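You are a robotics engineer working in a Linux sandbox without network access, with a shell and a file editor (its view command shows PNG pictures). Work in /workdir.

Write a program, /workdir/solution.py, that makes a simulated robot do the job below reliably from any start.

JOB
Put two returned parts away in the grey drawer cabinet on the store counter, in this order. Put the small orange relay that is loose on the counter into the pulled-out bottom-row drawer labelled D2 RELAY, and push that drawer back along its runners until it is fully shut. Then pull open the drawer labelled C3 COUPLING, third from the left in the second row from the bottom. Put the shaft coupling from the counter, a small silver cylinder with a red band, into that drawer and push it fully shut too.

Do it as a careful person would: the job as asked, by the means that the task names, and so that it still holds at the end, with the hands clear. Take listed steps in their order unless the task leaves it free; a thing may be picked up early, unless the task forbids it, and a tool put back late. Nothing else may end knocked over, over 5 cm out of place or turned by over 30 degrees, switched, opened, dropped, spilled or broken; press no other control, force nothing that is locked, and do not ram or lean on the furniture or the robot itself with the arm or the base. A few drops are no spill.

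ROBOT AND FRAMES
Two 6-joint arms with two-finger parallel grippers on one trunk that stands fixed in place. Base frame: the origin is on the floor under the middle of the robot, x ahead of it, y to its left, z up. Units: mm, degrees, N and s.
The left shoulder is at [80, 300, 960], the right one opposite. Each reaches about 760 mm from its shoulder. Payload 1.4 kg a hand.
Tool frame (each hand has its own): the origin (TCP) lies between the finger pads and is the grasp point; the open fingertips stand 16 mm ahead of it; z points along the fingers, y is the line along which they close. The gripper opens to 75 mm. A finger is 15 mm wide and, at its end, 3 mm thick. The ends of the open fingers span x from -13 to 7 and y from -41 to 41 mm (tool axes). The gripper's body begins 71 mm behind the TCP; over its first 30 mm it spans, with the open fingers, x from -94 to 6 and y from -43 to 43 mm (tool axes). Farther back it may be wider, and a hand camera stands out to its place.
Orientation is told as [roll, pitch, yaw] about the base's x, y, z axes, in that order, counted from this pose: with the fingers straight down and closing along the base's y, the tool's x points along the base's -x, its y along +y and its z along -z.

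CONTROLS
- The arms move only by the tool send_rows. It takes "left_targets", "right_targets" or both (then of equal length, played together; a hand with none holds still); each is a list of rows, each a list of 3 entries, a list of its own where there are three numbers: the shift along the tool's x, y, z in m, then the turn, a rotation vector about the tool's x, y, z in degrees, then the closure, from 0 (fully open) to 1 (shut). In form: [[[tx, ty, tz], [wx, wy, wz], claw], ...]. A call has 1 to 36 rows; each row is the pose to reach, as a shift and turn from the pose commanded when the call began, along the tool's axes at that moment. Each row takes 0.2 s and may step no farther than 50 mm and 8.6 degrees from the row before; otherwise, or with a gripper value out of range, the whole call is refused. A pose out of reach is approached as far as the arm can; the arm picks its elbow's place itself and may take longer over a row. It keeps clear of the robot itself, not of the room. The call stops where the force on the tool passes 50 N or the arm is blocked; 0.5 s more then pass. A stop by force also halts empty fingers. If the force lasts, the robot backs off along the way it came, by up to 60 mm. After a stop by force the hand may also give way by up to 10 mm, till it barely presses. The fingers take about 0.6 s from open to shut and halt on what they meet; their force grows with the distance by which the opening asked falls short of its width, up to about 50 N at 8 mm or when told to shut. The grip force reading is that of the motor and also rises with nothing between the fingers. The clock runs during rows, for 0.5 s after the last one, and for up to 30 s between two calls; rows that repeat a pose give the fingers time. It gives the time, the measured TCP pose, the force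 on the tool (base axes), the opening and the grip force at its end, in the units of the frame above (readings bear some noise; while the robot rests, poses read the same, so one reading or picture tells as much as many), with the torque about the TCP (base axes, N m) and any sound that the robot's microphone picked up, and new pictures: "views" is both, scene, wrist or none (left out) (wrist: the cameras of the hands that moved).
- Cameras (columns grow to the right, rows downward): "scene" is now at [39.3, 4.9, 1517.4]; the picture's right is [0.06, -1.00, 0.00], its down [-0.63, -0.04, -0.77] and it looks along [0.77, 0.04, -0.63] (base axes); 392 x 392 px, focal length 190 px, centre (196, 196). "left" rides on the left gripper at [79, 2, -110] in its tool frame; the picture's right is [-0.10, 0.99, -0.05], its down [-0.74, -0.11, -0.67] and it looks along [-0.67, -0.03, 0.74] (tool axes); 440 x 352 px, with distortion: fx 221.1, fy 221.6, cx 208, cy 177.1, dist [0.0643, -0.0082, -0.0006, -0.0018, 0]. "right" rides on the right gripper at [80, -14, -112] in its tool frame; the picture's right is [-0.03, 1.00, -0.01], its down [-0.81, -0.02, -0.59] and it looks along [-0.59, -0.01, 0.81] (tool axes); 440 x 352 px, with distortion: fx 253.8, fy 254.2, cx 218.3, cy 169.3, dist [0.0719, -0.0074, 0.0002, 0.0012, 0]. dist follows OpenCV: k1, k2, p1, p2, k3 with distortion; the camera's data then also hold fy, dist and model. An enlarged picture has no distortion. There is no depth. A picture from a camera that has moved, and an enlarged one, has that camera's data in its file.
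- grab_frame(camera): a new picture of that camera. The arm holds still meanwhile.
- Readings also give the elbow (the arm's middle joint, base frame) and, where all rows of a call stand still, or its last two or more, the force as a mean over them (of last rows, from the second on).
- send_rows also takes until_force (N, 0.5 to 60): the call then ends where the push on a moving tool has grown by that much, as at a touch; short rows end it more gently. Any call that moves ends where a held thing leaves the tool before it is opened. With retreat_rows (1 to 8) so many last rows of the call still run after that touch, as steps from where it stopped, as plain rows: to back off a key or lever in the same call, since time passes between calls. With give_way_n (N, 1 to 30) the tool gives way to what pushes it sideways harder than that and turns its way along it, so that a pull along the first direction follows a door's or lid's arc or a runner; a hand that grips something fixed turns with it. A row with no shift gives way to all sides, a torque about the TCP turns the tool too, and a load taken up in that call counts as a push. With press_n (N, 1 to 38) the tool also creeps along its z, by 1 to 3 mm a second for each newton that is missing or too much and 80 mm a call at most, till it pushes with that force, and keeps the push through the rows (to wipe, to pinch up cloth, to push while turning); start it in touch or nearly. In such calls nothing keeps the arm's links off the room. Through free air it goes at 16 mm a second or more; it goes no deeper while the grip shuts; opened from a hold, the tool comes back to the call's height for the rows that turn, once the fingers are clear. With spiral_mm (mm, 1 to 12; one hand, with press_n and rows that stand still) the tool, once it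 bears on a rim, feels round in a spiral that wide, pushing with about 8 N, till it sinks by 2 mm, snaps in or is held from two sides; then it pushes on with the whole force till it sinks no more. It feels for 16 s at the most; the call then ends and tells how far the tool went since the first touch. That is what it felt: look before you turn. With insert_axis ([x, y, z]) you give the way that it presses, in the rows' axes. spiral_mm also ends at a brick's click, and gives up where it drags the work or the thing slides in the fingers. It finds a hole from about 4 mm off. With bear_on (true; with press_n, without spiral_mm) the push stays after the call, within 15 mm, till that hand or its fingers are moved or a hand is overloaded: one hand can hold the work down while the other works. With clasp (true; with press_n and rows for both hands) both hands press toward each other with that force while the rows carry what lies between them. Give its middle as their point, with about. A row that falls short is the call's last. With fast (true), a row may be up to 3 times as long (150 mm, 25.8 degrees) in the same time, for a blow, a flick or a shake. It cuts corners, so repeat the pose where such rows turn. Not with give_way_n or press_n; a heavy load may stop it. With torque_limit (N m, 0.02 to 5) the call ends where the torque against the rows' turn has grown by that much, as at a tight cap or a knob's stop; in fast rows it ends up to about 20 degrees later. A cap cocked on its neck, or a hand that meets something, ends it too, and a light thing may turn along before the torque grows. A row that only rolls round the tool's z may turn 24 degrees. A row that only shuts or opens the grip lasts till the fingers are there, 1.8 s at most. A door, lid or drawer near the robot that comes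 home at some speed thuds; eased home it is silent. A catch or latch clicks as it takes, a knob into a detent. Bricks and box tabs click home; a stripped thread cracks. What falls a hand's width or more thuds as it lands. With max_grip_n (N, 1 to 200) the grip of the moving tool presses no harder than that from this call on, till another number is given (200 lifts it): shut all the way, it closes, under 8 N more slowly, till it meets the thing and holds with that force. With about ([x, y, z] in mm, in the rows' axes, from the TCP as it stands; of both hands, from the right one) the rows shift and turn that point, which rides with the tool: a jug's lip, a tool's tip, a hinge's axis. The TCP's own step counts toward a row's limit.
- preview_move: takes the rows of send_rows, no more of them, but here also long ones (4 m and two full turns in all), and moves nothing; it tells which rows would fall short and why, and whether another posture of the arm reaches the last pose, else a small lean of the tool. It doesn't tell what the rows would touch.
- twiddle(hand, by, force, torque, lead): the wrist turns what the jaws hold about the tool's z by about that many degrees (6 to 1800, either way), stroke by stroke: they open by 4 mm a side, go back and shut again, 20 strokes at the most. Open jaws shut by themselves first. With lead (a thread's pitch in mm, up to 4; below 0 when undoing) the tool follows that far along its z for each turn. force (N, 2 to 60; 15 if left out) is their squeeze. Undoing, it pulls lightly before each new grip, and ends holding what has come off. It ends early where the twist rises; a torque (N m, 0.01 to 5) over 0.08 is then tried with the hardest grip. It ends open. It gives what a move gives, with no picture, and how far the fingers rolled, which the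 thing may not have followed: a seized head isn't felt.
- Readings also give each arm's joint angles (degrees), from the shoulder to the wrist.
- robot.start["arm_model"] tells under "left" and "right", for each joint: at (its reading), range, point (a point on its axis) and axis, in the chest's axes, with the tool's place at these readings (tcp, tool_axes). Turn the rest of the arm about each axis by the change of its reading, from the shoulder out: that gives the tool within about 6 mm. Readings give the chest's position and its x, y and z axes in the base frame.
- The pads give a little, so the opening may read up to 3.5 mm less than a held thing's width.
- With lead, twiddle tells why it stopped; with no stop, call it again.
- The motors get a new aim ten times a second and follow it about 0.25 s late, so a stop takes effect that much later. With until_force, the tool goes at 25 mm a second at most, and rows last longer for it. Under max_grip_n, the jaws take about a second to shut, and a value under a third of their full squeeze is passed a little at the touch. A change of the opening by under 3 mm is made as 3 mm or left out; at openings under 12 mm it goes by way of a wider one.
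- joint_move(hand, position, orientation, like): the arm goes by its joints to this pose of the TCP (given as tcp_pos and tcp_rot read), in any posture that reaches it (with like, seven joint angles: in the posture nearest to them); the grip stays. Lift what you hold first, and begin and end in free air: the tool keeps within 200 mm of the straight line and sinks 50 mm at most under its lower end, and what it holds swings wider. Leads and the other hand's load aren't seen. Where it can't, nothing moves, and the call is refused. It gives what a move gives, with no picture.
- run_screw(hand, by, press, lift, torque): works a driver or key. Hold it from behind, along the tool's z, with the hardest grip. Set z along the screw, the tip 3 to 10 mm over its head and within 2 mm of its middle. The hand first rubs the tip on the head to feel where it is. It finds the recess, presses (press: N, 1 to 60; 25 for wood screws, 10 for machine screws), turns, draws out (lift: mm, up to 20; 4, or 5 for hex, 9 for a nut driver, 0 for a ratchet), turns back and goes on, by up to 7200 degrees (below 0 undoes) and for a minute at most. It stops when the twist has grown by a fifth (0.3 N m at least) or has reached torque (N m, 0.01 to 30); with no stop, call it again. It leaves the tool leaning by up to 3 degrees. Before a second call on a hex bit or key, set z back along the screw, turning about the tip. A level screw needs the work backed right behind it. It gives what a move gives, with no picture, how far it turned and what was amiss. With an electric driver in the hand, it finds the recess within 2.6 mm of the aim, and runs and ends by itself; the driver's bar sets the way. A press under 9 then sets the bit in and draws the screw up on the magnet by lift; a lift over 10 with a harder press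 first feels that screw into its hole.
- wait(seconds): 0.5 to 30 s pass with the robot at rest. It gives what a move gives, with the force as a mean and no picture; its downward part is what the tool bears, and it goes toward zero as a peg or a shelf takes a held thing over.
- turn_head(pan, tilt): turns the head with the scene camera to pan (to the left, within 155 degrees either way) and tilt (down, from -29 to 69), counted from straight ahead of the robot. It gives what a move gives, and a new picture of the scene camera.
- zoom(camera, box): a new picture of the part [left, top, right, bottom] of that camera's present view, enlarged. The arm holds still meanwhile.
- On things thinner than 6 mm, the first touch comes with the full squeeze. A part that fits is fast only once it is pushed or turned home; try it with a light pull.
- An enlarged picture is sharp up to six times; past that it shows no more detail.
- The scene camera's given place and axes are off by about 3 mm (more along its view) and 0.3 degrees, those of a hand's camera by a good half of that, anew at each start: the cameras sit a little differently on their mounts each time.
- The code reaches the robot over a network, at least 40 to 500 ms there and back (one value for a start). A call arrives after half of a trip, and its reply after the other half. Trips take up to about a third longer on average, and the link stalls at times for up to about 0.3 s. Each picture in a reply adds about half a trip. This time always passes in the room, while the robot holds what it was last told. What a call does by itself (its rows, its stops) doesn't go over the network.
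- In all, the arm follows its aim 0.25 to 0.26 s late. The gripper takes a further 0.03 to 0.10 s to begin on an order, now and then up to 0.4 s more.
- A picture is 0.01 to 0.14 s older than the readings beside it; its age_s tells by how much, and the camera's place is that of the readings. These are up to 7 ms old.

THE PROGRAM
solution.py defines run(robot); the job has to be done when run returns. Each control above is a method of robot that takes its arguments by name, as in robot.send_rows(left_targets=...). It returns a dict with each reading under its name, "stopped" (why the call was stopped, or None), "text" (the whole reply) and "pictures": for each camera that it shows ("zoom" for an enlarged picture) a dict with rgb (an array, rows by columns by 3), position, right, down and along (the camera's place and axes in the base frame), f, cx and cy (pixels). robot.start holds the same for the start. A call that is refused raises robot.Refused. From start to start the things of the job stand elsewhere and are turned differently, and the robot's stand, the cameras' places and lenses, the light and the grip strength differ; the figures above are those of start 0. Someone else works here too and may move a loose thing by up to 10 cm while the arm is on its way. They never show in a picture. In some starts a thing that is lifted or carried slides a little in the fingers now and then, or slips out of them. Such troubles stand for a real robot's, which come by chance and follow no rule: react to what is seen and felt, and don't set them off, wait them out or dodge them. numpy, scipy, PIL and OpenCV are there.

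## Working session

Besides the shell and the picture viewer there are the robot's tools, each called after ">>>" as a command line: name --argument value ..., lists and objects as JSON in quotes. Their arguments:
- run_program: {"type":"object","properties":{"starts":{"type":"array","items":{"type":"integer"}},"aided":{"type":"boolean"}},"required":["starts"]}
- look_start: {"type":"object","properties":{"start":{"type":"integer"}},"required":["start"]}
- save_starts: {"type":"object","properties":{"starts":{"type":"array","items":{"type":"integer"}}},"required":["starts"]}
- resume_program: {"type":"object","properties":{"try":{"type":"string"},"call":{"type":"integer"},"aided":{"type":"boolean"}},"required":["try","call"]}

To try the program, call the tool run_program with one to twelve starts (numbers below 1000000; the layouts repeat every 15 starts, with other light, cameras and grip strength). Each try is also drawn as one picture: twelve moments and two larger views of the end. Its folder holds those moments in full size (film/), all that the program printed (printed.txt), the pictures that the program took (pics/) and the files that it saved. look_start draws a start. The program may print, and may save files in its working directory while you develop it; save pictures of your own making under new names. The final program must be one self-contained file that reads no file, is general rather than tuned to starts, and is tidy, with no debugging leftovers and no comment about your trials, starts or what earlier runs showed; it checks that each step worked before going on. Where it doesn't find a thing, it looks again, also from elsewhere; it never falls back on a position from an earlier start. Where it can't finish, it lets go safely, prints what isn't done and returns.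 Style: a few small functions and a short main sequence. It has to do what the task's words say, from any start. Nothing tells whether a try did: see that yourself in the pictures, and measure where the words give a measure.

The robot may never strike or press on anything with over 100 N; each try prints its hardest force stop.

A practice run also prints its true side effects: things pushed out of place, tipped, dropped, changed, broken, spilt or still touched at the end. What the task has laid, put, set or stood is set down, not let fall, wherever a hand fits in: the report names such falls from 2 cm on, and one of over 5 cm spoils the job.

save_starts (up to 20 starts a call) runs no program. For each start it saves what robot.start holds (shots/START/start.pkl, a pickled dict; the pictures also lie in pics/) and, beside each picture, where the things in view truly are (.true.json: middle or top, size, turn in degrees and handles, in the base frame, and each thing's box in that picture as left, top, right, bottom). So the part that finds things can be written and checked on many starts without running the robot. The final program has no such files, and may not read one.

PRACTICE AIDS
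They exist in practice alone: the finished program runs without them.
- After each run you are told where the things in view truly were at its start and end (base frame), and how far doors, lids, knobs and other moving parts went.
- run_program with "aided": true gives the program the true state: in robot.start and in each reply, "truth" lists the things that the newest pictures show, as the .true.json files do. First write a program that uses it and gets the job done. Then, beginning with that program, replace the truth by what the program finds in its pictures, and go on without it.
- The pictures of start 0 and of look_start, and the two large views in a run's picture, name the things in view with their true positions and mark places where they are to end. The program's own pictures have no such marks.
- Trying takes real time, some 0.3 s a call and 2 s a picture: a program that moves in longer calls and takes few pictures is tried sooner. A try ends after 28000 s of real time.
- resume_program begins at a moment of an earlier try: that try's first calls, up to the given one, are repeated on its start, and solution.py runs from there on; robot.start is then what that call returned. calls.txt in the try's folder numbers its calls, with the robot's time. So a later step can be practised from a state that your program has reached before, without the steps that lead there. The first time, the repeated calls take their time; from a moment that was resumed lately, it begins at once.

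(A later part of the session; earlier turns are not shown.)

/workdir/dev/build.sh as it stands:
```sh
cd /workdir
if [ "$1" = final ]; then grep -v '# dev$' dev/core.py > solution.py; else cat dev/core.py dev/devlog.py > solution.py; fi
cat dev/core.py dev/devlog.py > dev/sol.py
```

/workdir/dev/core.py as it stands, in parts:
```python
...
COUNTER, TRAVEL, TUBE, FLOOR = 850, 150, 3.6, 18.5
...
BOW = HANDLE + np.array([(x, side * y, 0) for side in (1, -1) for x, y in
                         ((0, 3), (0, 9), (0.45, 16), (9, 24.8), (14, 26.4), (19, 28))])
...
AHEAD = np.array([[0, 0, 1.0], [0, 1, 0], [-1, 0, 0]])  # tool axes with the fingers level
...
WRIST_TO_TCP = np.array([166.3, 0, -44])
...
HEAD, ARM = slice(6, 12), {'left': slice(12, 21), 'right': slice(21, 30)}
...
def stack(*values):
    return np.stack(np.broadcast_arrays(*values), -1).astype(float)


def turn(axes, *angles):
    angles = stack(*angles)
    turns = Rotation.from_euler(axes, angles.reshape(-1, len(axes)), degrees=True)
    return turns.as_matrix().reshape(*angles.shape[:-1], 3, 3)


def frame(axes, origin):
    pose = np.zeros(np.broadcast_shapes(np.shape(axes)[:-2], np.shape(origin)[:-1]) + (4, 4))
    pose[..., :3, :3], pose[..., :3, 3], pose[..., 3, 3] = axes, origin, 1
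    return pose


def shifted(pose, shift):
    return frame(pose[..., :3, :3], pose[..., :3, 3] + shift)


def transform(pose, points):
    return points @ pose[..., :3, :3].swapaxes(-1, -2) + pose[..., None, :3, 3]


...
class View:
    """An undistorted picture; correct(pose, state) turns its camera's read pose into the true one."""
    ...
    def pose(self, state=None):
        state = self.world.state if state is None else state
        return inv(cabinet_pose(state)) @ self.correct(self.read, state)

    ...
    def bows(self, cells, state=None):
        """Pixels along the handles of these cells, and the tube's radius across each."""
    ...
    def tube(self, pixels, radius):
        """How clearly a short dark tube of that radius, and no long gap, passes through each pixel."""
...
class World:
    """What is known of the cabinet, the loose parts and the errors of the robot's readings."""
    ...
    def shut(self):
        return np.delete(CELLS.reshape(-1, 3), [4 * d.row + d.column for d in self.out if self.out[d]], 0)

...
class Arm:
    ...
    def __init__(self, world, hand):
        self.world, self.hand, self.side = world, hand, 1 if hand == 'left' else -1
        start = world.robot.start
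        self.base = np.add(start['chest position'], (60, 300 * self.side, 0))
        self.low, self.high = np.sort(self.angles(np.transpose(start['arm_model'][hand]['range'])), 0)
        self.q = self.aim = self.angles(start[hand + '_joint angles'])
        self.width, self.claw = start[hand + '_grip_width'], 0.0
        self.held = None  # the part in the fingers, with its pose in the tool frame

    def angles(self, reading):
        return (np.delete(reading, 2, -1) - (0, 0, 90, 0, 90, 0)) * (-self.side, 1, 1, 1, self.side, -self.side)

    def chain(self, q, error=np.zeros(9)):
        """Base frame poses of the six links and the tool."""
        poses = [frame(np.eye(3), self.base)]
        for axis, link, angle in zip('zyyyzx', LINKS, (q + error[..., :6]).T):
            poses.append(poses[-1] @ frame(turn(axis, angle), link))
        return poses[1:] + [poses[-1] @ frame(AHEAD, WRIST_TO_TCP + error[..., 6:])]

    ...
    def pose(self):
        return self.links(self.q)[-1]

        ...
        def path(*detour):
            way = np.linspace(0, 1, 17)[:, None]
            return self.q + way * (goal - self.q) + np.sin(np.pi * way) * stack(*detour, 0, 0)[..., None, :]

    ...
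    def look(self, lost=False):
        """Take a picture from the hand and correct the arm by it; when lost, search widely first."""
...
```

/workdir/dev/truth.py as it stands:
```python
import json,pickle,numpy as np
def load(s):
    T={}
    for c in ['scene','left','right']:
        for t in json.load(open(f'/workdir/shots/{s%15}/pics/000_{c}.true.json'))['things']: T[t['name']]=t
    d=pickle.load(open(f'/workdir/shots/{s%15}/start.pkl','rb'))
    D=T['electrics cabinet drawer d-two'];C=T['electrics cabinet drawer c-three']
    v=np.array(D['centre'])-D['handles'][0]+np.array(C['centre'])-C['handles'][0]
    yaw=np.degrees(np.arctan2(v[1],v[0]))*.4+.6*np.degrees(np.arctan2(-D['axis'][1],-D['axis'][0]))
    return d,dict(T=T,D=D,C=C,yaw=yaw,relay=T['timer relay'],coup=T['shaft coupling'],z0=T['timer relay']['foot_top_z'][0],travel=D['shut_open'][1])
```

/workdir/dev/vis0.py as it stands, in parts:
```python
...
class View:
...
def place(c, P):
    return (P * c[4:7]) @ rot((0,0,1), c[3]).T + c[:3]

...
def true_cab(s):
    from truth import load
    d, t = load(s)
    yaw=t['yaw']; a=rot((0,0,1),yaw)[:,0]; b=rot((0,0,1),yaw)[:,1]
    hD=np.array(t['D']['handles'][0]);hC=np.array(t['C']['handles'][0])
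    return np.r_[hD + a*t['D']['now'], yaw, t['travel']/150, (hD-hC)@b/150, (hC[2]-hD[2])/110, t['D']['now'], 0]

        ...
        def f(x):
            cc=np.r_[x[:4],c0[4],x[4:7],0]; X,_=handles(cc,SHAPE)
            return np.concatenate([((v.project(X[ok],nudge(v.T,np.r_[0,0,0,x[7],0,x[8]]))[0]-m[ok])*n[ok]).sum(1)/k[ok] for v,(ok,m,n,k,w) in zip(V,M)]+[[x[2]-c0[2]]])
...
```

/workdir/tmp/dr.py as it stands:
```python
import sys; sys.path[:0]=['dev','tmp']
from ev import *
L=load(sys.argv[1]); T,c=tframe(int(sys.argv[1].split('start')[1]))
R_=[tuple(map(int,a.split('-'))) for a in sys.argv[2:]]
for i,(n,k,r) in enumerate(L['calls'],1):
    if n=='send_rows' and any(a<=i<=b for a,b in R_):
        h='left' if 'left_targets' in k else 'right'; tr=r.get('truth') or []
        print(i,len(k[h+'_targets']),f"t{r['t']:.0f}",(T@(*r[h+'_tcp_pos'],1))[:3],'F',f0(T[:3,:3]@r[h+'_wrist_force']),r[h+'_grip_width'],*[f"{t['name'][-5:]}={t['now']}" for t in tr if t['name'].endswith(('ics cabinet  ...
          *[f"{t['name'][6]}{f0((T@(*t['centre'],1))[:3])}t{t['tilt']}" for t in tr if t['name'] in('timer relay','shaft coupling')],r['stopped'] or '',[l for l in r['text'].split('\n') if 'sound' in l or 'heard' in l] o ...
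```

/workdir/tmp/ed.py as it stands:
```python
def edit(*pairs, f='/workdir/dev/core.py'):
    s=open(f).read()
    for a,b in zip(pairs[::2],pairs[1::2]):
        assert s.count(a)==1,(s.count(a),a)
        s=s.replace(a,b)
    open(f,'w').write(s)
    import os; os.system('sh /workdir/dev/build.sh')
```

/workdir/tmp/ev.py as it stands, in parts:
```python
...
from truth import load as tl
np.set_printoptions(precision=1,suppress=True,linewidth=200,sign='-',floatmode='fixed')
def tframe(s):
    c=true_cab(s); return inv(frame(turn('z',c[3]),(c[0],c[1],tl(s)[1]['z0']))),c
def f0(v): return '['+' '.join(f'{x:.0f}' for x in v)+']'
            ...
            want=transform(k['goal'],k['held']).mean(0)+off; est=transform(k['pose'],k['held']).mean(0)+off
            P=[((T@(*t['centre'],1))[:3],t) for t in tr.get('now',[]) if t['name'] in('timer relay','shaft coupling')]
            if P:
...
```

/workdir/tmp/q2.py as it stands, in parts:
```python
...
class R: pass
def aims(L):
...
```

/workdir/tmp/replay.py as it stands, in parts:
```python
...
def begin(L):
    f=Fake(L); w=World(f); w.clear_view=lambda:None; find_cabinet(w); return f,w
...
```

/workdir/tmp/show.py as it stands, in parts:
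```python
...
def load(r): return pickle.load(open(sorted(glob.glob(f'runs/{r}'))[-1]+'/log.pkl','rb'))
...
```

```bash
cd /workdir && grep -E 'refine' runs/013_start11/notes.txt | cut -c1-150; python3 -c "
import sys; sys.path[:0]=['dev','tmp']
from ev import *
print(true_cab(11), tl(11)[1]['z0'])
np.set_printoptions(precision=3); print(np.array(true_cab(11)))
"; python3 tmp/dr.py 013_start11 125-146 168-174; cat tmp/q2.py; cat tmp/replay.py
```

```text
19 refine 171 171 0.15 1.55 [-2.4 6.4 -4.9] [735.6 169.5 884.8 6.7 0.998 1.083]
22 refine 11 24 1.93 4.47 [28.0 -19.7 16.8] [726.9 171.0 887.5 6.8 0.991 1.076]
22 refine 97 115 0.28 2.92 [-0.933 -3.8 -0.781] [737.5 171.2 889.8 6.6 0.996 1.082]
22 refine 16 28 1.08 5.56 [-44.5 32.9 25.5] [748.2 165.8 872.5 6.5 1.011 1.097]
22 refine 44 58 0.55 6.30 [26.8 25.3 -63.4] [712.5 153.7 921.2 6.4 0.955 1.035]
24 refine 47 60 0.33 2.22 [-3.8 2.2 -2.2] [745.2 169.5 886.0 6.5 1.002 1.089]
34 refine 55 62 0.30 2.19 [-1.5 -2.5 -1.7] [744.1 168.6 886.5 6.5 0.997 1.085]
41 refine 39 48 0.23 1.99 [2.6 -1.032 0.7] [740.9 170.0 887.9 6.4 0.992 1.079]
44 refine 5 6 0.10 2.48 [1.186 0.3 -5.0] [738.5 169.6 889.2 6.4 0.988 1.075]
72 refine 51 51 0.11 1.97 [0.2 4.9 -2.5] [740.6 168.5 890.0 6.4 0.989 1.076]
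74 refine 38 40 0.15 1.18 [-0.5 -0.7 -0.5] [740.4 168.4 890.4 6.4 0.988 1.075]
87 refine 17 33 1.04 11.04 [-5.5 12.8 18.6] [730.6 167.3 903.1 6.5 0.975 1.060]
87 refine 98 107 0.20 2.43 [-1.030 -2.4 -1.189] [743.0 168.3 889.7 6.3 0.989 1.077]
87 refine 98 107 0.20 2.43 [-1.029 -2.4 -1.189] [743.0 168.3 889.7 6.3 0.989 1.077]
87 refine 98 107 0.20 2.43 [-1.027 -2.4 -1.187] [743.0 168.3 889.7 6.3 0.989 1.077]
89 refine 66 70 0.19 1.53 [0.2 -0.6 -0.5] [743.4 168.1 890.1 6.3 0.989 1.077]
98 refine 49 51 0.21 2.86 [0.986 3.3 -4.9] [745.8 168.6 890.6 6.3 0.991 1.079]
100 refine 45 45 0.13 2.46 [-2.5 -1.9 -0.3] [747.0 168.5 890.1 6.3 0.992 1.080]
118 refine 18 19 0.21 1.78 [-0.1 -0.822 0.6] [747.2 168.5 890.3 6.3 0.992 1.080]
125 refine 16 16 0.20 1.14 [0.876 -0.0 0.6] [748.1 168.5 889.6 6.2 0.992 1.080]
136 refine 1 4 3.19 0.30 [-0.1 -0.0 0.7] [748.2 168.5 889.6 6.2 0.992 1.080]
164 refine 70 70 0.15 1.00 [0.5 1.7 -0.727] [747.7 168.5 889.9 6.2 0.992 1.080]
166 refine 60 60 0.15 1.86 [-1.9 -1.030 -0.1] [747.7 168.5 889.8 6.2 0.992 1.080]
[729.5 171.5 955.0   6.9   1.0   1.0   1.1 144.6   0.0] 895.0
[729.541 171.470 955.000   6.939   0.987   0.990   1.073 144.600   0.000]
126 3 t265 [ -48.2 -103.4  270.8] F [-9 6 -5] 32.0 d-two=-0.0 three=147.9 r[145 1 41]t0 c[-61 -109 272]t39  
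127 1 t266 [ -48.5 -104.6  274.3] F [-4 2 -1] 32.0 d-two=-0.0 three=147.9 r[145 1 41]t0 c[-61 -109 275]t40  
128 1 t267 [ -48.0 -103.4  275.4] F [-3 0 -1] 32.0 d-two=-0.0 three=147.9 r[145 1 41]t0 c[-61 -109 276]t40  
129 16 t271 [   5.3 -102.6  201.6] F [-9 2 -3] 32.0 d-two=-0.0 three=147.3 r[145 1 41]t0 c[3 -109 193]t28  
130 1 t272 [   7.8 -102.2  198.0] F [6 -4 1] 32.0 d-two=-0.0 three=147.2 r[145 1 41]t0 c[5 -108 189]t29  
131 1 t273 [   6.4 -101.7  198.3] F [-5 2 -2] 32.0 d-two=-0.0 three=147.2 r[145 1 41]t0 c[4 -108 189]t28  
132 1 t274 [   6.2 -101.2  203.8] F [13 -6 2] 32.0 d-two=-0.0 three=147.2 r[145 1 41]t0 c[3 -108 194]t28  
133 1 t275 [   5.6 -101.5  206.9] F [-6 2 -2] 32.0 d-two=-0.0 three=147.2 r[145 1 41]t0 c[3 -108 198]t29  
134 1 t276 [   5.8 -101.2  214.8] F [-0 0 -1] 32.0 d-two=-0.0 three=147.2 r[145 1 41]t0 c[4 -108 206]t30  
135 1 t277 [   5.7 -101.4  214.8] F [-3 2 -1] 32.0 d-two=-0.0 three=147.2 r[145 1 41]t0 c[4 -108 206]t30  
137 8 t281 [   7.7 -101.9  196.5] F [-4 1 1] 32.0 d-two=-0.0 three=145.6 r[145 1 41]t0 c[6 -107 189]t28  
138 1 t282 [   7.4 -102.5  196.8] F [2 -1 2] 32.0 d-two=-0.0 three=145.5 r[145 1 41]t0 c[6 -107 189]t28  
139 1 t283 [   6.5 -101.6  196.8] F [-6 3 -1] 32.0 d-two=-0.0 three=145.8 r[145 1 41]t0 c[5 -107 189]t28  
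140 1 t284 [   6.3 -101.9  197.1] F [9 -4 5] 32.0 d-two=-0.0 three=145.9 r[145 1 41]t0 c[5 -107 189]t28  
141 1 t285 [   4.8 -102.9  197.7] F [4 -1 2] 32.0 d-two=-0.0 three=145.8 r[145 1 41]t0 c[5 -107 189]t27  
142 1 t286 [   5.9 -101.5  197.7] F [5 -1 2] 32.0 d-two=-0.0 three=145.5 r[145 1 41]t0 c[5 -107 189]t27  
143 1 t287 [   6.8 -102.2  197.3] F [14 -5 4] 32.0 d-two=-0.0 three=145.5 r[145 1 41]t0 c[6 -107 189]t28  
144 2 t288 [   6.4 -103.1  197.1] F [7 -3 3] 41.0 d-two=-0.0 three=145.4 r[145 1 41]t0 c[11 -111 156]t0  
145 7 t290 [   4.3 -101.2  219.4] F [-5 3 -2] 41.0 d-two=-0.0 three=145.5 r[145 1 41]t0 c[11 -111 156]t0  
146 14 t294 [ -47.7 -100.9  277.4] F [6 -2 2] 41.0 d-two=-0.0 three=145.5 r[145 1 41]t0 c[11 -111 156]t0  
168 3 t325 [-127.7 -149.0  160.1] F [-7 5 1] 49.9 d-two=-0.0 three=145.5 r[145 1 41]t0 c[11 -111 156]t0  
169 2 t328 [-126.9 -149.8  161.6] F [-4 4 1] 7.8 d-two=-0.0 three=145.3 r[145 1 41]t0 c[11 -111 156]t0  
170 23 t335 [  12.7 -148.7  166.9] F [-1 1 1] 7.8 d-two=-0.0 three=-0.0 r[145 1 41]t0 c[156 -111 156]t0 stopped in row 23 (left hand): the force on the tool passed its limit at 50 N (the readings are from after the stop); the commanded pose is now the measured one ['heard: thud']
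171 1 t336 [  12.5 -148.7  167.0] F [2 -2 1] 7.8 d-two=-0.0 three=-0.0 r[145 1 41]t0 c[156 -111 156]t0 stopped in row 1 (left hand): the force on the tool changed by as much as was asked; the commanded pose now lies on the row's line, as far along as the tool got 
172 1 t337 [  12.5 -148.7  166.9] F [1 -1 1] 7.8 d-two=-0.0 three=-0.0 r[145 1 41]t0 c[156 -111 156]t0  
173 2 t338 [  12.4 -148.7  166.1] F [2 -1 -0] 50.3 d-two=-0.0 three=-0.0 r[145 1 41]t0 c[156 -111 156]t0  
174 8 t341 [ -46.1 -147.4  167.6] F [6 -3 -1] 50.3 d-two=-0.0 three=-0.0 r[145 1 41]t0 c[156 -111 156]t0  
import sys; sys.path[:0]=['dev','tmp']
from show import *
from sol import *
np.set_printoptions(precision=2,suppress=True,linewidth=170,sign=' ',floatmode='fixed')
class R: pass
def aims(L):
    r=R(); r.start=L['start']; w=World(r); A={a.hand:a for a in w.arms}
    cmd={h:a.chain(a.q)[-1] for h,a in A.items()}; out=[]
    for i,(n,k,rep) in enumerate(L['calls'],1):
        if n!='send_rows': continue
        h='left' if 'left_targets' in k else 'right'; a=A[h]; rows=k[h+'_targets']
        P=np.array([cmd[h]@frame(Rotation.from_rotvec(r_[1],degrees=True).as_matrix(),np.array(r_[0])*1000) for r_ in rows])
        a0=a.joints(cmd[h])[0]; cmd[h]=P[-1]; q0=a.q; a.q=a.angles(rep[h+'_joint angles'])
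        if rep['stopped'] or abs(a.joints(P[-1])[0]-a.q).max()>2.5 and len(rows)>8 and 'until_force' not in k: cmd[h]=a.chain(a.q)[-1]
        out.append((i,h,len(rows),a0,a.joints(P)[0],q0,a.q,np.array(rep[h+'_wrist_force'])))
    return out
if __name__=='__main__':
  for i,h,n,a0,a,q0,q,f in aims(load(sys.argv[1])):
    if int(sys.argv[2])<=i<=int(sys.argv[3]): print(i,h[0],n,'q',q[:4].round(0).astype(int),'daim',(a[-1]-a0)[:4],'dq',(q-q0)[:4],'aim-q',(a[-1]-q)[:5],f.round(0).astype(int))
"""replay recorded pictures/joints through the current estimator"""
import sys; sys.path[:0]=['dev','tmp']
import sol; from q2 import *
from vis0 import true_cab
class Fake:
    def __init__(s,L): s.start=L['start']; s.L=L; s.i=0
    def nxt(s,name):
        while s.L['calls'][s.i][0]!=name: s.i+=1
        s.i+=1; return s.L['calls'][s.i-1][2]
    def zoom(s,**k): return s.nxt('zoom')
    def turn_head(s,**k): return s.nxt('turn_head')
    def grab_frame(s,**k): return s.nxt('grab_frame')
def begin(L):
    f=Fake(L); w=World(f); w.clear_view=lambda:None; find_cabinet(w); return f,w
def looks(L): return [(i,k['camera'],r) for i,(n,k,r) in enumerate(L['calls']) if n=='grab_frame']
if __name__=='__main__':
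  for r_ in sys.argv[1:]:
    L=load(r_); NOTES.clear(); f,w=begin(L); print('==',r_,NOTES[0][1],NOTES[1][1][:20],NOTES[2][1])
    for j,(i,h,r) in enumerate(looks(L)[:3]):
        a=w.arms[h=='right']; a.q=a.angles([c for c in L['calls'][:i] if c[0]=='send_rows'][-1][2][h+'_joint angles']); NOTES.clear(); a.look(lost=j==0)
        print(*[n[1][:24 if j==0 and n[1][0]=='r' else 120] for n in NOTES[1:]],sep=' | ')
```

```bash
cd /workdir && ls runs | tr '\n' ' ' && cat > tmp/flex.py <<'E'
"""fit reading-vs-truth model from logs"""
import sys,glob,pickle,os; sys.path[:0]=['dev','tmp']
from ev import *
def gather(d):
    s=int(d.split('start')[1]); L=load(d); T,c=tframe(s)
    r=R(); r.start=L['start']; w=World(r); A={a.hand:a for a in w.arms}; out={h:dict(looks=[],held=[],arm=h) for h in A}
    N=L['notes']
    for j,(i,txt,k,tr) in enumerate(N):
        if txt=='look' and 'picture' in k:
            fits=[(int(t.split()[1]),kk['state']) for ii,t,kk,_ in N[j+1:j+7] if ii==i and t.startswith('refine')]
            if not fits: continue
            n,st=max(fits,key=lambda f:f[0])
            if n<10: continue
            a=A[k['hand']]; q=k['q']; w.state=st; w.depth=k['depth']; w.out=dict(zip(w.out,k['out']))
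            v=View(w,k['picture'],lambda read,x:a.chain(q,x[...,ARM[a.hand]])[-1]@inv(a.chain(q)[-1])@read)
            cells=w.shut(); px,rad=v.bows(cells,st); off=np.linspace(-1.5,1.5,51)[:,None]
            sc=v.tube(px+off[...,None]*rad,rad); sh=(sc-.5*sc.max(0)).clip(1e-9)*(abs(off-off[sc.argmax(0),0])<1)
            o=(sh*off).sum(0)/sh.sum(0); ok=(sc.max(0)>.25)&(abs(o)*TUBE<1.5)
            P=((cells[:,None]+BOW).reshape(-1,3)*(c[4],c[5],c[6]))[ok]
            out[a.hand]['looks'].append(dict(i=i,q=q,mount=inv(a.chain(q)[-1])@v.read,P=transform(inv(T),P),seen=(px+rad*o[:,None])[ok],rad=rad[ok],f=v.focal,c=v.centre))
    seg=None
    for i,(n,k,rep) in enumerate(L['calls'],1):
        tx=[t for ii,t,_,_ in N if ii==i]
        if n=='send_rows':
            h='left' if 'left_targets' in k else 'right'
            if any(t.startswith('gripped') for t in tx) and rep[h+'_grip_width']>12: seg=[]; out[h]['held'].append(seg)
            if seg is not None and (rep[h+'_grip_width']<12 or k[h+'_targets'][-1][2]<1): seg=None
            if seg is not None:
                c_=[t['centre'] for t in rep.get('truth') or [] if t['name'] in('timer relay','shaft coupling') and norm(np.subtract(t['centre'],rep[h+'_tcp_pos']))<60]
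                if c_: seg.append((i,A[h].angles(rep[h+'_joint angles']),np.array(c_[0],float),np.array(rep[h+'_tcp_pos'])))
        if any(t.startswith('letgo') for t in tx): seg=None
    return dict(start={k:v for k,v in L['start'].items()},d=d,arms=out)
if __name__=='__main__':
    G=[]
    for d in sorted(glob.glob('runs/01[0-3]_*')):
        try: g=gather(d[5:])
        except Exception as e: print(d,repr(e)); continue
        G.append(g); print(d,[(len(a['looks']),[len(s) for s in a['held']]) for a in g['arms'].values()],end='; ')
    pickle.dump(G,open('tmp/flex.pkl','wb'))
E
sh dev/build.sh; python3 tmp/flex.py
```

```text
002_start1 004_start0 005_start9 006_start0 006_start1 006_start10 006_start11 006_start2 006_start3 006_start4 006_start5 006_start6 006_start7 006_start8 006_start9 007_start3 007_start7 008_start8 009_start9 010_start0 011_start1 011_start10 011_start12 011_start3 011_start6 011_start7 012_start1 012_start10 012_start12 012_start3 012_start7 013_start11 013_start3 013_start4 013_start5 013_start7 runs/010_start0 [(0, []), (0, [19, 22])]; runs/011_start1 [(0, []), (0, [])]; runs/011_start10 [(0, []), (0, [])]; runs/011_start12 [(0, []), (0, [])]; runs/011_start3 [(0, []), (0, [9, 9])]; runs/011_start6 [(0, []), (0, [8, 10])]; runs/011_start7 [(0, []), (0, [])]; runs/012_start1 [(0, []), (15, [8, 9])]; runs/012_start10 [(21, [11, 2, 2, 15]), (0, [])]; runs/012_start12 [(0, []), (22, [8, 6, 9])]; runs/012_start3 [(0, []), (21, [10, 13])]; runs/012_start7 [(8, []), (0, [])]; runs/013_start11 [(14, [13, 21]), (0, [])]; runs/013_start3 [(0, []), (14, [7, 16])]; runs/013_start4 [(0, []), (14, [7, 19])]; runs/013_start5 [(0, []), (15, [15, 19])]; runs/013_start7 [(8, [1, 8]), (8, [12])]; 
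```

```bash
cd /workdir && cat > tmp/flex2.py <<'E'
import sys,pickle; sys.path[:0]=['dev','tmp']
from ev import *
G=pickle.load(open('tmp/flex.pkl','rb'))
np.set_printoptions(precision=2,suppress=True,linewidth=200,sign=' ',floatmode='fixed')
def moments(a,q):
    ch=a.chain(q); hand=transform(ch[6],np.array([(-40.,0,-110)]))[...,0,:]
    u=ch[0][...,:3,0]
    return np.stack([((hand-ch[j][...,:3,3])*u).sum(-1)/100 for j in (1,2,3)],-1)
def tool(a,q,p,flex):
    e=np.zeros(np.shape(q)[:-1]+(9,)); e[...,:6]=p[:6]
    e[...,1:4]+=(moments(a,q)-(4,3,1))*flex[:3]
    return shifted(a.chain(q,e)[-1],flex[3:6])
for g in G:
  r=R(); r.start=g['start']; w=World(r)
  for a in w.arms:
    D=g['arms'][a.hand]
    if len(D['looks'])<6: continue
    H=[s for s in D['held'] if len(s)>4]
    def res(x,fs,split=False):
        p,m,flex=x[:6],x[6:12],x[12:18]; o=[]
        for l in D['looks']:
            cam=tool(a,l['q'],p,flex)@l['mount']@frame(turn('xyz',*m[3:]),m[:3])
            loc=transform(inv(cam),l['P']); px=loc[:,:2]/loc[:,2:]*l['f']+l['c']
            o.append(TUBE*((px-l['seen'])*l['rad']).sum(1)/(l['rad']**2).sum(1))
        h=[]
        for s in H:
            Tt=tool(a,np.array([e[1] for e in s]),p,flex); loc=(inv(Tt)@np.array([(*e[2],1) for e in s])[...,None])[:,:3,0]
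            h.append((loc-loc.mean(0)).ravel())
        if split: return o,h
        return np.r_[np.concatenate(o)/.7,np.concatenate(h+[[0]])/1.,p/3,m[:3]/1.5,m[3:]/.15,flex/fs]
    txt=f"{g['d']} {a.hand[0]}"
    for fs in (np.full(6,1e-3),np.r_[1,1,1,[1e-3]*3],np.r_[1,1,1,9,9,9]):
        f=least_squares(res,np.zeros(18),args=(fs,),loss='soft_l1'); o,h=res(f.x,fs,True)
        print(txt,'rms %.2f held %.2f'%(np.concatenate(o).std(),np.concatenate(h+[[0]]).std()),f.x[:6],f.x[6:9],f.x[12:] if fs[0]>.1 else ''); txt=' '*len(txt)
E
python3 tmp/flex2.py
```

```text
012_start1 r rms 1.20 held 1.56 [-1.35  0.07  0.11  0.62  2.87  1.49] [ 0.47 -1.30  1.42] 
             rms 1.07 held 1.58 [-1.28 -0.22  0.39  0.63  2.89  1.55] [ 0.38 -1.85  2.58] [ 0.04  0.24  0.76  0.00 -0.00  0.00]
             rms 0.92 held 1.20 [-0.80  0.00  0.80  0.49  2.82  1.84] [ 0.88  0.08 -1.35] [ 0.07  0.05 -0.12  6.55 -4.49  3.34]
012_start10 l rms 1.00 held 1.48 [ 0.05 -0.93  1.47 -1.92 -0.08  5.15] [-1.47  2.10 -2.39] 
              rms 0.97 held 1.38 [-0.01 -0.98  1.48 -1.77 -0.04  5.05] [-1.15  2.65 -1.87] [ 0.29  0.02 -0.17 -0.00 -0.00  0.00]
              rms 0.70 held 0.93 [ 0.19 -0.10  0.43 -1.54 -0.02  5.04] [-0.29 -1.80  3.25] [ 0.15  0.06  0.24 -8.04 -4.82  4.04]
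012_start12 r rms 1.38 held 1.34 [ 0.56 -1.17  1.76 -3.65 -0.86 -1.78] [  1.41   4.90 -10.10] 
              rms 1.20 held 1.32 [ 0.70 -1.35  1.74 -3.33 -0.99 -1.66] [ 1.08  4.66 -9.26] [ 0.27 -0.19 -0.85 -0.00  0.00 -0.00]
              rms 0.72 held 0.84 [ 0.13 -0.19  0.27 -2.99 -0.91 -1.70] [ 2.06  1.22 -2.58] [  0.14  -0.10  -0.04 -13.97   2.73   4.22]
012_start3 r rms 1.09 held 1.23 [ 0.71  0.41 -0.68  2.28 -1.62 -4.38] [ 0.83 -2.41  7.10] 
             rms 0.95 held 1.00 [ 0.67  0.61 -0.81  2.14 -1.57 -4.36] [ 1.79 -1.86  6.77] [-0.07  0.48  0.43  0.00  0.00  0.00]
             rms 0.83 held 0.89 [ 0.35 -0.24  0.31  2.09 -1.64 -4.25] [ 2.15  1.39  2.43] [ 0.04  0.24  0.08  7.91  4.20 -1.01]
012_start7 l rms 0.73 held 0.00 [-0.33 -1.03 -1.11  0.78  0.96  2.32] [ -3.45 -11.17   0.77] 
             rms 0.62 held 0.00 [-0.36 -1.66  0.94 -0.53  0.57  2.10] [-0.12 -0.10  1.75] [ 0.19  0.99 -1.07 -0.00 -0.00  0.00]
             rms 0.62 held 0.00 [-0.14 -1.93  1.61 -0.89  0.45  2.24] [ 0.51 -0.31  1.48] [ 0.24  0.75 -1.14  0.23 -2.36  1.52]
013_start11 l rms 2.27 held 3.33 [-0.40 -0.58  0.80 -3.20  2.17  0.07] [ -5.21   7.69 -12.72] 
              rms 1.48 held 2.68 [-0.83 -1.47  2.14 -4.06  2.44  0.34] [-4.28  6.19 -8.93] [ 0.38 -0.77 -0.37 -0.00  0.00 -0.00]
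              rms 0.81 held 3.10 [-0.15  0.21  0.09 -4.13  2.26  0.44] [-1.44 -0.52  2.68] [  0.12  -0.11   0.43 -21.21  -6.84   5.12]
013_start3 r rms 1.42 held 1.39 [ 0.61  0.63 -1.08  2.47 -1.70 -4.44] [ 0.07 -2.53  5.14] 
             rms 1.12 held 1.17 [ 0.55  0.69 -0.99  2.17 -1.57 -4.45] [ 1.20 -2.25  5.64] [-0.06  0.43  0.67  0.00  0.00  0.00]
             rms 0.92 held 1.04 [ 0.31  0.02  0.38  1.91 -1.64 -4.36] [ 1.09  0.82  2.29] [ 0.05  0.14  0.12  7.73  3.74  2.38]
013_start4 r rms 1.18 held 1.17 [-0.00  0.19 -0.19 -0.71 -0.20 -2.22] [ 3.33  2.55 -8.01] 
             rms 1.03 held 1.16 [ 0.05 -0.44  0.47 -0.72 -0.10 -2.31] [ 2.18  1.96 -5.74] [ 0.15 -0.13 -0.26 -0.00  0.00 -0.00]
             rms 0.91 held 0.87 [-0.23 -0.01 -0.09 -0.67 -0.16 -2.27] [ 1.50  0.28 -2.76] [ 0.10  0.01  0.04 -5.34  3.86  1.59]
013_start5 r rms 1.09 held 0.88 [-0.83  0.54 -1.01  0.91  1.92  1.51] [ 0.91  0.90 -4.22] 
             rms 1.03 held 0.93 [-0.77  0.20 -0.79  1.08  1.91  1.53] [ 0.44  0.95 -2.79] [ 0.10  0.02  0.28 -0.00 -0.00 -0.00]
             rms 0.98 held 1.09 [-0.46  0.51 -1.03  0.97  1.91  1.57] [ 0.46 -0.53 -1.56] [ 0.05  0.03  0.59 -4.57 -1.47  1.26]
013_start7 l rms 0.89 held 2.02 [-0.42 -0.28  0.16 -1.08  0.63  2.08] [-4.03  1.32 -4.73] 
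             rms 0.75 held 1.33 [-0.60 -0.90  0.60 -0.79  0.65  2.00] [-1.67  1.26 -3.09] [ 0.17  0.08 -0.23 -0.00  0.00  0.00]
             rms 0.68 held 1.27 [-0.96 -0.38  1.15 -1.44  0.88  1.77] [-1.17 -1.73 -2.90] [ 0.13 -0.11  0.70 -1.73  3.02  9.12]
013_start7 r rms 0.90 held 1.09 [-0.31  0.41 -0.47  0.42  0.15  1.23] [ 3.27  3.38 -2.25] 
             rms 0.78 held 1.14 [-0.06 -0.49  0.22  0.44  0.01  1.25] [ 2.10  1.08  0.41] [ 0.09  0.25  0.41 -0.00 -0.00  0.00]
             rms 0.77 held 1.17 [ 0.03 -0.27  0.08  0.40 -0.06  1.29] [ 1.97  0.23  1.13] [ 0.07  0.22  0.76 -1.40 -1.27  1.26]
```

```bash
cd /workdir && python3 - <<'E'
s=open('tmp/flex2.py').read()
s=s.replace("for fs in (np.full(6,1e-3),np.r_[1,1,1,[1e-3]*3],np.r_[1,1,1,9,9,9]):","for fs in (np.r_[.2,.2,.2,15,15,15],):")
s=s.replace("f.x[:6],f.x[6:9],f.x[12:] if fs[0]>.1 else '')","f.x[:6],f.x[12:15],'start',a.q.round().astype(int)[:4],(tool(a,a.q,f.x,f.x[12:])-a.chain(a.q)[-1])[:3,3],'home',(tool(a,Q0,f.x,f.x[12:])-a.chain(Q0)[-1])[:3,3])")
s=s.replace("for g in G:","Q0=np.array([0,4.8,-2.6,87.6,0,0])\nfor g in G:").replace('precision=2','precision=1')
open('tmp/flex3.py','w').write(s)
E
python3 tmp/flex3.py
```

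```text
012_start1 r rms 0.92 held 1.21 [-0.8  0.0  0.8  0.5  2.8  1.8] [ 0.1  0.1 -0.1] start [  0  27   3  60] [-0.0  0.5  1.6] home [ 1.5  1.7  1.8]
012_start10 l rms 0.70 held 0.93 [ 0.2 -0.1  0.4 -1.5 -0.0  5.0] [ 0.1  0.1  0.2] start [  0  27   3  60] [-2.2  0.1  2.3] home [-2.0 -0.2  2.6]
012_start12 r rms 0.72 held 0.84 [ 0.1 -0.2  0.3 -3.0 -0.9 -1.7] [ 0.1 -0.1 -0.0] start [  0  27   4  60] [-3.1 -0.5  2.4] home [-3.1 -0.6  2.7]
012_start3 r rms 0.83 held 0.90 [ 0.3 -0.2  0.3  2.1 -1.6 -4.3] [ 0.0  0.2  0.1] start [  0  27   3  60] [-0.9 -1.9  1.6] home [-1.3 -2.4  1.3]
012_start7 l rms 0.62 held 0.00 [-0.3 -1.3  1.3 -0.7  0.7  2.1] [ 0.2  0.1 -0.1] start [  0   8  28  54] [-4.0  0.6  4.3] home [-5.2  0.6  3.9]
013_start11 l rms 0.81 held 3.10 [-0.2  0.2  0.1 -4.1  2.3  0.4] [ 0.1 -0.1  0.4] start [ 36   1   1  88] [-9.5  9.3  3.4] home [-2.4 -0.6  1.8]
013_start3 r rms 0.92 held 1.04 [ 0.3  0.0  0.4  1.9 -1.6 -4.4] [ 0.1  0.1  0.1] start [  0  27   3  60] [-1.1 -2.6  3.0] home [-0.7 -3.1  3.2]
013_start4 r rms 0.91 held 0.88 [-0.2 -0.0 -0.1 -0.7 -0.2 -2.3] [ 0.1  0.0  0.0] start [  0   8  28  54] [-1.6  0.7  2.0] home [-2.2  0.7  2.0]
013_start5 r rms 0.98 held 1.08 [-0.5  0.5 -1.0  1.0  1.9  1.6] [ 0.0  0.0  0.5] start [-36   1   1  88] [-0.6  1.3  3.0] home [-2.1  3.2  3.6]
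013_start7 l rms 0.68 held 1.28 [-0.9 -0.4  1.0 -1.4  0.8  1.8] [ 0.1 -0.0  0.5] start [  0   8  28  54] [ 0.5  2.7  5.4] home [ 1.9  2.6  5.2]
013_start7 r rms 0.77 held 1.15 [-0.0 -0.3  0.1  0.4  0.0  1.3] [ 0.1  0.3  0.3] start [ 11   8  29  54] [ 0.4  0.3  2.8] home [-1.1  0.2  2.7]
```

```bash
cd /workdir && cat > tmp/flex4.py <<'E'
import sys,pickle; sys.path[:0]=['dev','tmp']
from ev import *
G=pickle.load(open('tmp/flex.pkl','rb'))
np.set_printoptions(precision=2,suppress=True,linewidth=200,sign=' ',floatmode='fixed')
Q0=np.array([0,4.8,-2.6,87.6,0,0])
def moments(a,q):
    ch=a.chain(q); hand=transform(ch[6],np.array([(-25.,0,-110)]))[...,0,:]
    ax=[ch[j][...,:3,'xyz'.index(c)] for j,c in enumerate('zyyyzx')]
    return np.stack([(np.cross(hand-ch[j][...,:3,3],(0,0,-1))*ax[j]).sum(-1)/100 for j in range(6)],-1)
def tool(a,q,p,gl):
    e=np.zeros(np.shape(q)[:-1]+(9,)); e[...,:6]=p[:6]; e0=np.r_[p[:6],0,0,0]
    e[...,:6]+=(moments(a,q)-moments(a,Q0))*np.r_[0,gl[:5]]
    return shifted(a.chain(q,e)[-1],p[12:15]+gl[5:8]-(a.chain(Q0,e0)[-1]-a.chain(Q0)[-1])[:3,3])
S=[]
for g in G:
  r=R(); r.start=g['start']; w=World(r)
  for a in w.arms:
    D=g['arms'][a.hand]
    if len(D['looks'])>=6: S.append((g['d'],a,D,[s[:8] if g['d']=='013_start11' else s for s in D['held'] if len(s)>4]))
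def res(x,gl,s,split=False):
    _,a,D,H=s; p,m=x[:6],x[6:12]; o=[]
    Ts=tool(a,np.array([l['q'] for l in D['looks']]),x,gl)
    for l,Tt in zip(D['looks'],Ts):
        cam=Tt@l['mount']@frame(turn('xyz',*m[3:]),m[:3]+gl[8:11])
        loc=transform(inv(cam),l['P']); px=loc[:,:2]/loc[:,2:]*l['f']+l['c']
        o.append(TUBE*((px-l['seen'])*l['rad']).sum(1)/(l['rad']**2).sum(1))
    h=[]
    for s_ in H:
        Tt=tool(a,np.array([e[1] for e in s_]),x,gl); loc=(inv(Tt)@np.array([(*e[2],1) for e in s_])[...,None])[:,:3,0]
        h.append((loc-loc.mean(0)).ravel())
    if split: return o,h
    z=np.r_[np.concatenate(o)/.7,np.concatenate(h+[[0]])/1.]
    return np.r_[np.sign(z)*np.sqrt(2*(np.sqrt(1+z*z)-1))/2,p/3,m[:3]/1.5,m[3:]/.15,x[12:15]/2]
gl=np.zeros(11); X=[np.zeros(15) for s in S]
for it in range(3):
    Hs=np.eye(11)*1e-2; b=np.zeros(11)
    for i,s in enumerate(S):
        f=least_squares(res,X[i],args=(gl,s),max_nfev=8); X[i]=f.x
        Jg=np.array([(res(f.x,gl+1e-3*e,s)-f.fun)/1e-3 for e in np.eye(11)]).T
        Jg-=f.jac@np.linalg.lstsq(f.jac,Jg,rcond=None)[0]; Hs+=Jg.T@Jg; b+=Jg.T@f.fun
    if it<2: gl=gl-np.linalg.solve(Hs,b)
print(gl); print(np.sqrt(np.diag(inv(Hs))))
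np.set_printoptions(precision=1)
for s,x in zip(S,X):
    o,h=res(x,gl,s,True); print(s[0],s[1].hand[0],'rms %.2f held %.2f'%(np.concatenate(o).std(),np.concatenate(h+[[0]]).std()),x[:6],x[6:9],x[12:])
print(np.sqrt((np.array(X)**2).mean(0)))
E
time python3 tmp/flex4.py
```

```text
[ 0.10  0.06  0.19  0.65  0.52 -1.74  0.29  3.14  0.77  0.35  0.38]
[ 0.01  0.01  0.04  0.10  0.13  0.65  0.65  0.66  0.50  0.52  0.50]
012_start1 r rms 0.92 held 1.24 [-0.8 -0.3  0.8  0.3  2.8  1.9] [-0.1 -0.9 -0.2] [ 2.7  1.4 -1.0]
012_start10 l rms 0.72 held 0.89 [ 0.1 -0.0  0.3 -1.8  0.1  4.8] [-1.3 -2.2  2.8] [ 0.1 -0.2  0.0]
012_start12 r rms 0.73 held 0.88 [ 0.1 -0.2  0.0 -3.1 -0.9 -1.7] [ 1.7  0.7 -2.5] [-0.8 -1.5 -0.1]
012_start3 r rms 0.85 held 1.08 [ 0.3 -0.6  0.8  1.8 -1.7 -4.2] [ 1.2  1.1  1.9] [ 0.4 -2.5 -0.8]
012_start7 l rms 0.70 held 0.00 [-0.3 -0.7  0.9 -1.6  0.4  2.0] [-0.3  0.1 -0.4] [-0.8  0.7  0.4]
013_start11 l rms 0.80 held 2.45 [-0.3  0.2 -0.5 -3.9  2.3  0.5] [-2.3 -0.6  2.9] [-1.5  0.3 -0.4]
013_start3 r rms 0.90 held 1.25 [ 0.3 -0.5  0.8  1.7 -1.7 -4.3] [ 0.5  0.6  2.1] [ 0.4 -2.6  0.3]
013_start4 r rms 0.87 held 0.91 [-0.2 -0.2 -0.1 -1.0 -0.1 -2.2] [ 1.0 -0.9 -1.8] [-1.0  0.2 -0.5]
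013_start5 r rms 0.91 held 1.02 [-0.4  0.1 -0.7  0.7  1.9  1.5] [ 0.1 -0.1 -2.2] [-1.9  2.1  1.1]
013_start7 l rms 0.74 held 1.12 [-0.6 -0.3  0.6 -1.6  0.5  1.9] [-2.0  0.2 -2.2] [ 1.9  1.3  1.2]
013_start7 r rms 0.81 held 1.19 [-0.1 -0.6  0.5 -0.0  0.1  1.3] [ 1.4  1.6 -0.6] [ 0.4  0.6 -1.1]
[ 0.4  0.4  0.6  1.9  1.5  2.7  1.3  1.0  2.0  0.2  0.1  0.1  1.3  1.5  0.8]
real	0m13.721s
user	0m25.123s
sys	0m0.076s
```

```bash
cd /workdir && cp dev/core.py tmp/core_013.py && cat > tmp/replay2.py <<'E'
"""replay all looks; compare the estimate with the truth"""
import sys; sys.path[:0]=['dev','tmp']
from replay import *
from ev import tframe,f0
from multiprocessing import Pool
def one(r_):
    L=load(r_); s=int(r_.split('start')[1]); T,c=tframe(s); f,w=begin(L); A={a.hand:a for a in w.arms}; o=[]; inn=[]
    for i,txt,k,tr in L['notes']:
        if txt=='look':
            a=A[k['hand']]; a.q=k['q']; w.out=dict(zip(w.out,k['out'])); f.i=i-1; p0=a.pose; ok=a.look(lost=k['lost'])[1]
            if not k['lost'] and ok: inn.append(norm((a.pose-p0)[:3,3]))
            if k['lost'] and not ok: o.append('LOST')
        if txt.startswith(('gripped','inhand')):
            j=max(j for j in range(i) if L['calls'][j][0]=='send_rows'); n,kk,rep=L['calls'][j]; a=A['left' if 'left_targets' in kk else 'right']; a.q=a.angles(rep[a.hand+'_joint angles'])
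            P=[(T@(*t['centre'],1)) for t in rep.get('truth') or [] if t['name'] in('timer relay','shaft coupling')]; P=[p for p in P if norm(p[:3]-a.pose[:3,3])<50]
            if P and txt[0]=='g': loc=inv(a.pose)@P[0]; o.append(f'y{loc[1]:.1f}')
            elif P: o.append(f0((P[0]-a.pose@loc)[:3]))
    return f"{r_} cab{f0(w.state[:3]-inv(T)[:3,3])} sc{100*(w.state[4]/c[5]-1):.1f} inn {np.sqrt(np.mean(np.square(inn))):.1f} max {max(inn):.1f} "+' '.join(o)
if __name__=='__main__':
    rs=sys.argv[1:] or ['012_start1','012_start10','012_start12','013_start3','013_start4','013_start5','013_start7','013_start11']
    print(*Pool(4).map(one,rs),sep='\n')
E
nproc; export OMP_NUM_THREADS=1; time python3 tmp/replay2.py
PYTHONPATH=tmp python3 - <<'E'
from ed import edit
edit("""# for each arm, its joint and tool errors.
HEAD, ARM = slice(6, 12), {'left': slice(12, 21), 'right': slice(21, 30)}
SPREAD = np.array([99, 99, 25, 9, 0.1, 0.1] + 3 * [4] + 3 * [0.3] + 2 * [1.2, 1.8, 1.6, 2.2, 2.4, 2.6, 2, 2, 2])
DRIFT = np.array([0.1, 0.2, 0.2, 0.2, 0.15, 0.15, 0.5, 0.5, 0.5])
""","""# for each arm, the errors of its joints, its place and its camera's place.
HEAD, ARM = slice(6, 12), {'left': slice(12, 24), 'right': slice(24, 36)}
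SPREAD = np.array([99, 99, 25, 9, 0.1, 0.1] + 3 * [4] + 3 * [0.3] + 2 * (3 * [0.8] + 3 * [2.6] + 3 * [3] + 3 * [1.7]))
DRIFT = np.array([0.15, 0.2, 0.2, 0.25, 0.25, 0.2] + 3 * [0.3] + 3 * [0])
""",
"""WRIST_TO_TCP = np.array([166.3, 0, -44])
""","""WRIST_TO_TCP = np.array([166.3, 0, -44])
HOME = np.array([0, 5, -2.5, 87.5, 0, 0])  # the posture at which the TCP's read place is true
""",
"""        spread[2] += COUNTER * spread[4:6].mean(0)
""","""        spread[2] += COUNTER * spread[4:6].mean(0)
        for arm in self.arms:
            errors = spread[ARM[arm.hand], ARM[arm.hand]]
            errors[6:9, :6] = (arm.chain(HOME)[-1] - arm.chain(HOME, errors[:6])[-1])[:, :3, 3].T
""",
"""    def chain(self, q, error=np.zeros(9)):
        \"\"\"Base frame poses of the six links and the tool.\"\"\"
        poses = [frame(np.eye(3), self.base)]
""","""    def chain(self, q, error=np.zeros(9)):
        \"\"\"Base frame poses of the six links and the tool.\"\"\"
        poses = [frame(np.eye(3), self.base + error[..., 6:9])]
""",
"frame(AHEAD, WRIST_TO_TCP + error[..., 6:])","frame(AHEAD, WRIST_TO_TCP)",
"axes @ (WRIST_TO_TCP + error[6:]) - self.base).T","axes @ WRIST_TO_TCP - self.base - error[6:9]).T",
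"""        view = View(world, picture, lambda read, x: self.chain(q, x[..., errors])[-1] @ inv(self.chain(q)[-1]) @ read)
""","""
        def correct(read, state):
            mount = inv(self.chain(q)[-1]) @ read
            return self.chain(q, state[..., errors])[-1] @ shifted(mount, state[..., errors][..., 9:])

        view = View(world, picture, correct)
""")
E
python3 tmp/replay2.py
```

```text
2
012_start1 cab[-4 4 0] sc-0.5 inn 3.5 max 5.3 y-0.5 [-1 -0 -0] y0.4 [0 -0 0]
012_start10 cab[7 3 -2] sc-0.1 inn 3.3 max 7.8 y2.8 [-1 -4 3] y1.3 y2.1 y1.9 [-1 -2 -1]
012_start12 cab[10 2 -3] sc-0.0 inn 3.2 max 7.1 y-2.4 [-1 -1 1] y-2.2 [1 -1 1] y-2.5 [0 0 1]
013_start3 cab[-6 -4 -0] sc-0.0 inn 3.6 max 7.0 y3.6 [2 -5 -0] y-1.0 [-1 -0 3]
013_start4 cab[4 -0 2] sc-0.6 inn 3.4 max 6.1 y1.5 [0 -3 -0] y-1.5 [0 -1 2]
013_start5 cab[4 -0 -0] sc-0.4 inn 3.1 max 6.0 y-2.8 [3 1 -2] y-5.1 [-2 3 0]
013_start7 cab[1 0 -0] sc-0.3 inn 3.8 max 6.8 y0.8 y1.1 [2 1 1] y-3.9 [-3 2 -2]
013_start11 cab[18 -3 -5] sc0.2 inn 3.6 max 6.2 y-2.2 [-4 6 -2] y3.5 [-6 -1 -6]
012_start1 cab[1 1 -0] sc-0.3 inn 2.8 max 4.2 y0.1 [-1 0 -0] y1.1 [-1 0 0]
012_start10 cab[-1 -1 -1] sc-0.3 inn 2.9 max 5.6 y-0.5 [-1 -0 1] y0.8 y2.6 y1.8 [-2 -3 -1]
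012_start12 cab[0 2 -0] sc-0.2 inn 2.7 max 5.7 y-1.9 [-2 -0 1] y-0.5 [-0 -0 1] y0.1 [1 -1 1]
013_start3 cab[-0 4 1] sc-0.0 inn 3.9 max 5.8 y3.4 [2 -5 -1] y0.2 [-2 0 2]
013_start4 cab[-0 2 2] sc-0.6 inn 3.1 max 5.1 y1.8 [1 -1 0] y0.3 [1 -1 2]
013_start5 cab[2 -2 -1] sc-0.4 inn 2.7 max 4.8 y-3.6 [1 2 -1] y-3.3 [-2 2 0]
013_start7 cab[0 1 -1] sc-0.4 inn 3.2 max 5.6 y-0.1 y0.0 [2 1 1] y-2.0 [-3 3 -3]
013_start11 cab[2 -4 -5] sc-0.1 inn 2.8 max 5.4 y-1.4 [-3 4 -2] y1.9 [-4 -2 -6]
real	0m50.213s
user	1m37.380s
sys	0m0.600s
```

```bash
cd /workdir && export OMP_NUM_THREADS=1 && python3 - <<'E'
s=open('tmp/flex4.py').read()
s=s.replace("def tool(a,q,p,gl):\n","def tool(a,q,p,gl):\n    q,sg=q[...,:6],q[...,6:]\n").replace("*np.r_[0,gl[:5]]","*np.r_[0,gl[:5]]+sg*gl[11:17]+np.tanh(moments(a,q)/.1)*np.r_[0,0,0,gl[17:20]]")
s=s.replace("gl=np.zeros(11)","gl=np.zeros(20)").replace("np.eye(11)","np.eye(20)")
s=s.replace("    if len(D['looks'])>=6:","""    sg=np.zeros(6); SG={}
    for i,h,n,a0,aa,q0,q,f in aims(load(g['d'])):
        if h!=a.hand: continue
        p=q0
        for t in [*(aa[:-1]-(aa[-1]-q) if n>4 else []),q]: sg=(sg+(t-p)/.3).clip(-1,1); p=t
        SG[i]=sg
    S_=lambda i:SG[max(j for j in SG if j<=i)]
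    for l in D['looks']: l['q']=np.r_[l['q'],S_(l['i'])]
    D['held']=[[(e[0],np.r_[e[1],S_(e[0])],*e[2:]) for e in s] for s in D['held']]
    if len(D['looks'])>=6:""")
open('tmp/flex5.py','w').write(s)
E
python3 tmp/flex5.py
```

```text
Traceback (most recent call last):
  File "/workdir/tmp/flex5.py", line 50, in <module>
    Jg-=f.jac@np.linalg.lstsq(f.jac,Jg,rcond=None)[0]; Hs+=Jg.T@Jg; b+=Jg.T@f.fun
                                                                    ^^^^^^^^^^^^^
ValueError: operands could not be broadcast together with shapes (11,) (20,) (11,) 
```

```bash
cd /workdir && export OMP_NUM_THREADS=1 && sed -i 's/b=np.zeros(11)/b=np.zeros(20)/' tmp/flex5.py && python3 tmp/flex5.py
```

```text
[ 0.09  0.05  0.24 -0.00  3.09  0.10  0.45  3.47  0.50 -0.15  0.44 -0.16 -0.00 -0.01 -0.01 -0.05 -0.04  0.36  0.11 -0.63]
[ 0.01  0.01  0.04  0.23  2.25  0.71  0.65  0.66  0.49  0.51  0.50  0.00  0.01  0.00  0.00  0.01  0.01  0.08  0.04  0.45]
012_start1 r rms 0.68 held 0.90 [-0.9 -0.1  0.7 -0.1  2.8  1.8] [-0.5 -0.3  0.1] [ 2.2  1.2 -1.0]
012_start10 l rms 0.55 held 0.69 [ 0.1  0.1  0.3 -2.3  0.1  4.9] [-0.7 -2.7  3.2] [-0.1 -0.6 -0.1]
012_start12 r rms 0.46 held 0.64 [ 0.1  0.0 -0.0 -3.6 -0.9 -1.7] [ 1.7  0.7 -2.3] [-0.6 -1.5 -0.2]
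012_start3 r rms 0.51 held 1.11 [ 0.3 -0.4  0.8  1.2 -1.7 -4.3] [ 0.3  0.5  1.4] [ 0.9 -2.0 -0.3]
012_start7 l rms 0.61 held 0.00 [-0.4 -0.4  0.9 -2.3  0.3  2.1] [ 0.1  0.3 -0.8] [-0.1  0.7  0.6]
013_start11 l rms 0.55 held 2.33 [-0.2  0.4 -0.5 -4.4  2.3  0.6] [-1.5  0.2  2.5] [-1.3 -0.2 -0.3]
013_start3 r rms 0.52 held 1.26 [ 0.3 -0.3  0.8  1.1 -1.7 -4.3] [ 0.2  0.6  1.7] [ 1.0 -2.2  0.1]
013_start4 r rms 0.50 held 0.69 [-0.3 -0.0 -0.0 -1.5 -0.1 -2.4] [-0.1 -1.5 -1.9] [-1.2  0.4 -0.1]
013_start5 r rms 0.71 held 0.82 [-0.4  0.2 -0.6  0.2  1.9  1.5] [ 0.1 -0.2 -2.4] [-1.7  2.3  0.9]
013_start7 l rms 0.56 held 0.93 [-0.3  0.1  0.2 -1.9  0.4  2.1] [-0.9  0.3 -1.0] [ 0.6  1.0  1.6]
013_start7 r rms 0.55 held 1.00 [-0.4 -0.4  0.5 -0.7  0.3  1.1] [ 1.2  1.8 -0.6] [ 0.2  0.8 -2.0]
[ 0.4  0.3  0.6  2.2  1.5  2.8  0.9  1.1  1.8  0.2  0.1  0.1  1.1  1.4  0.9]
```

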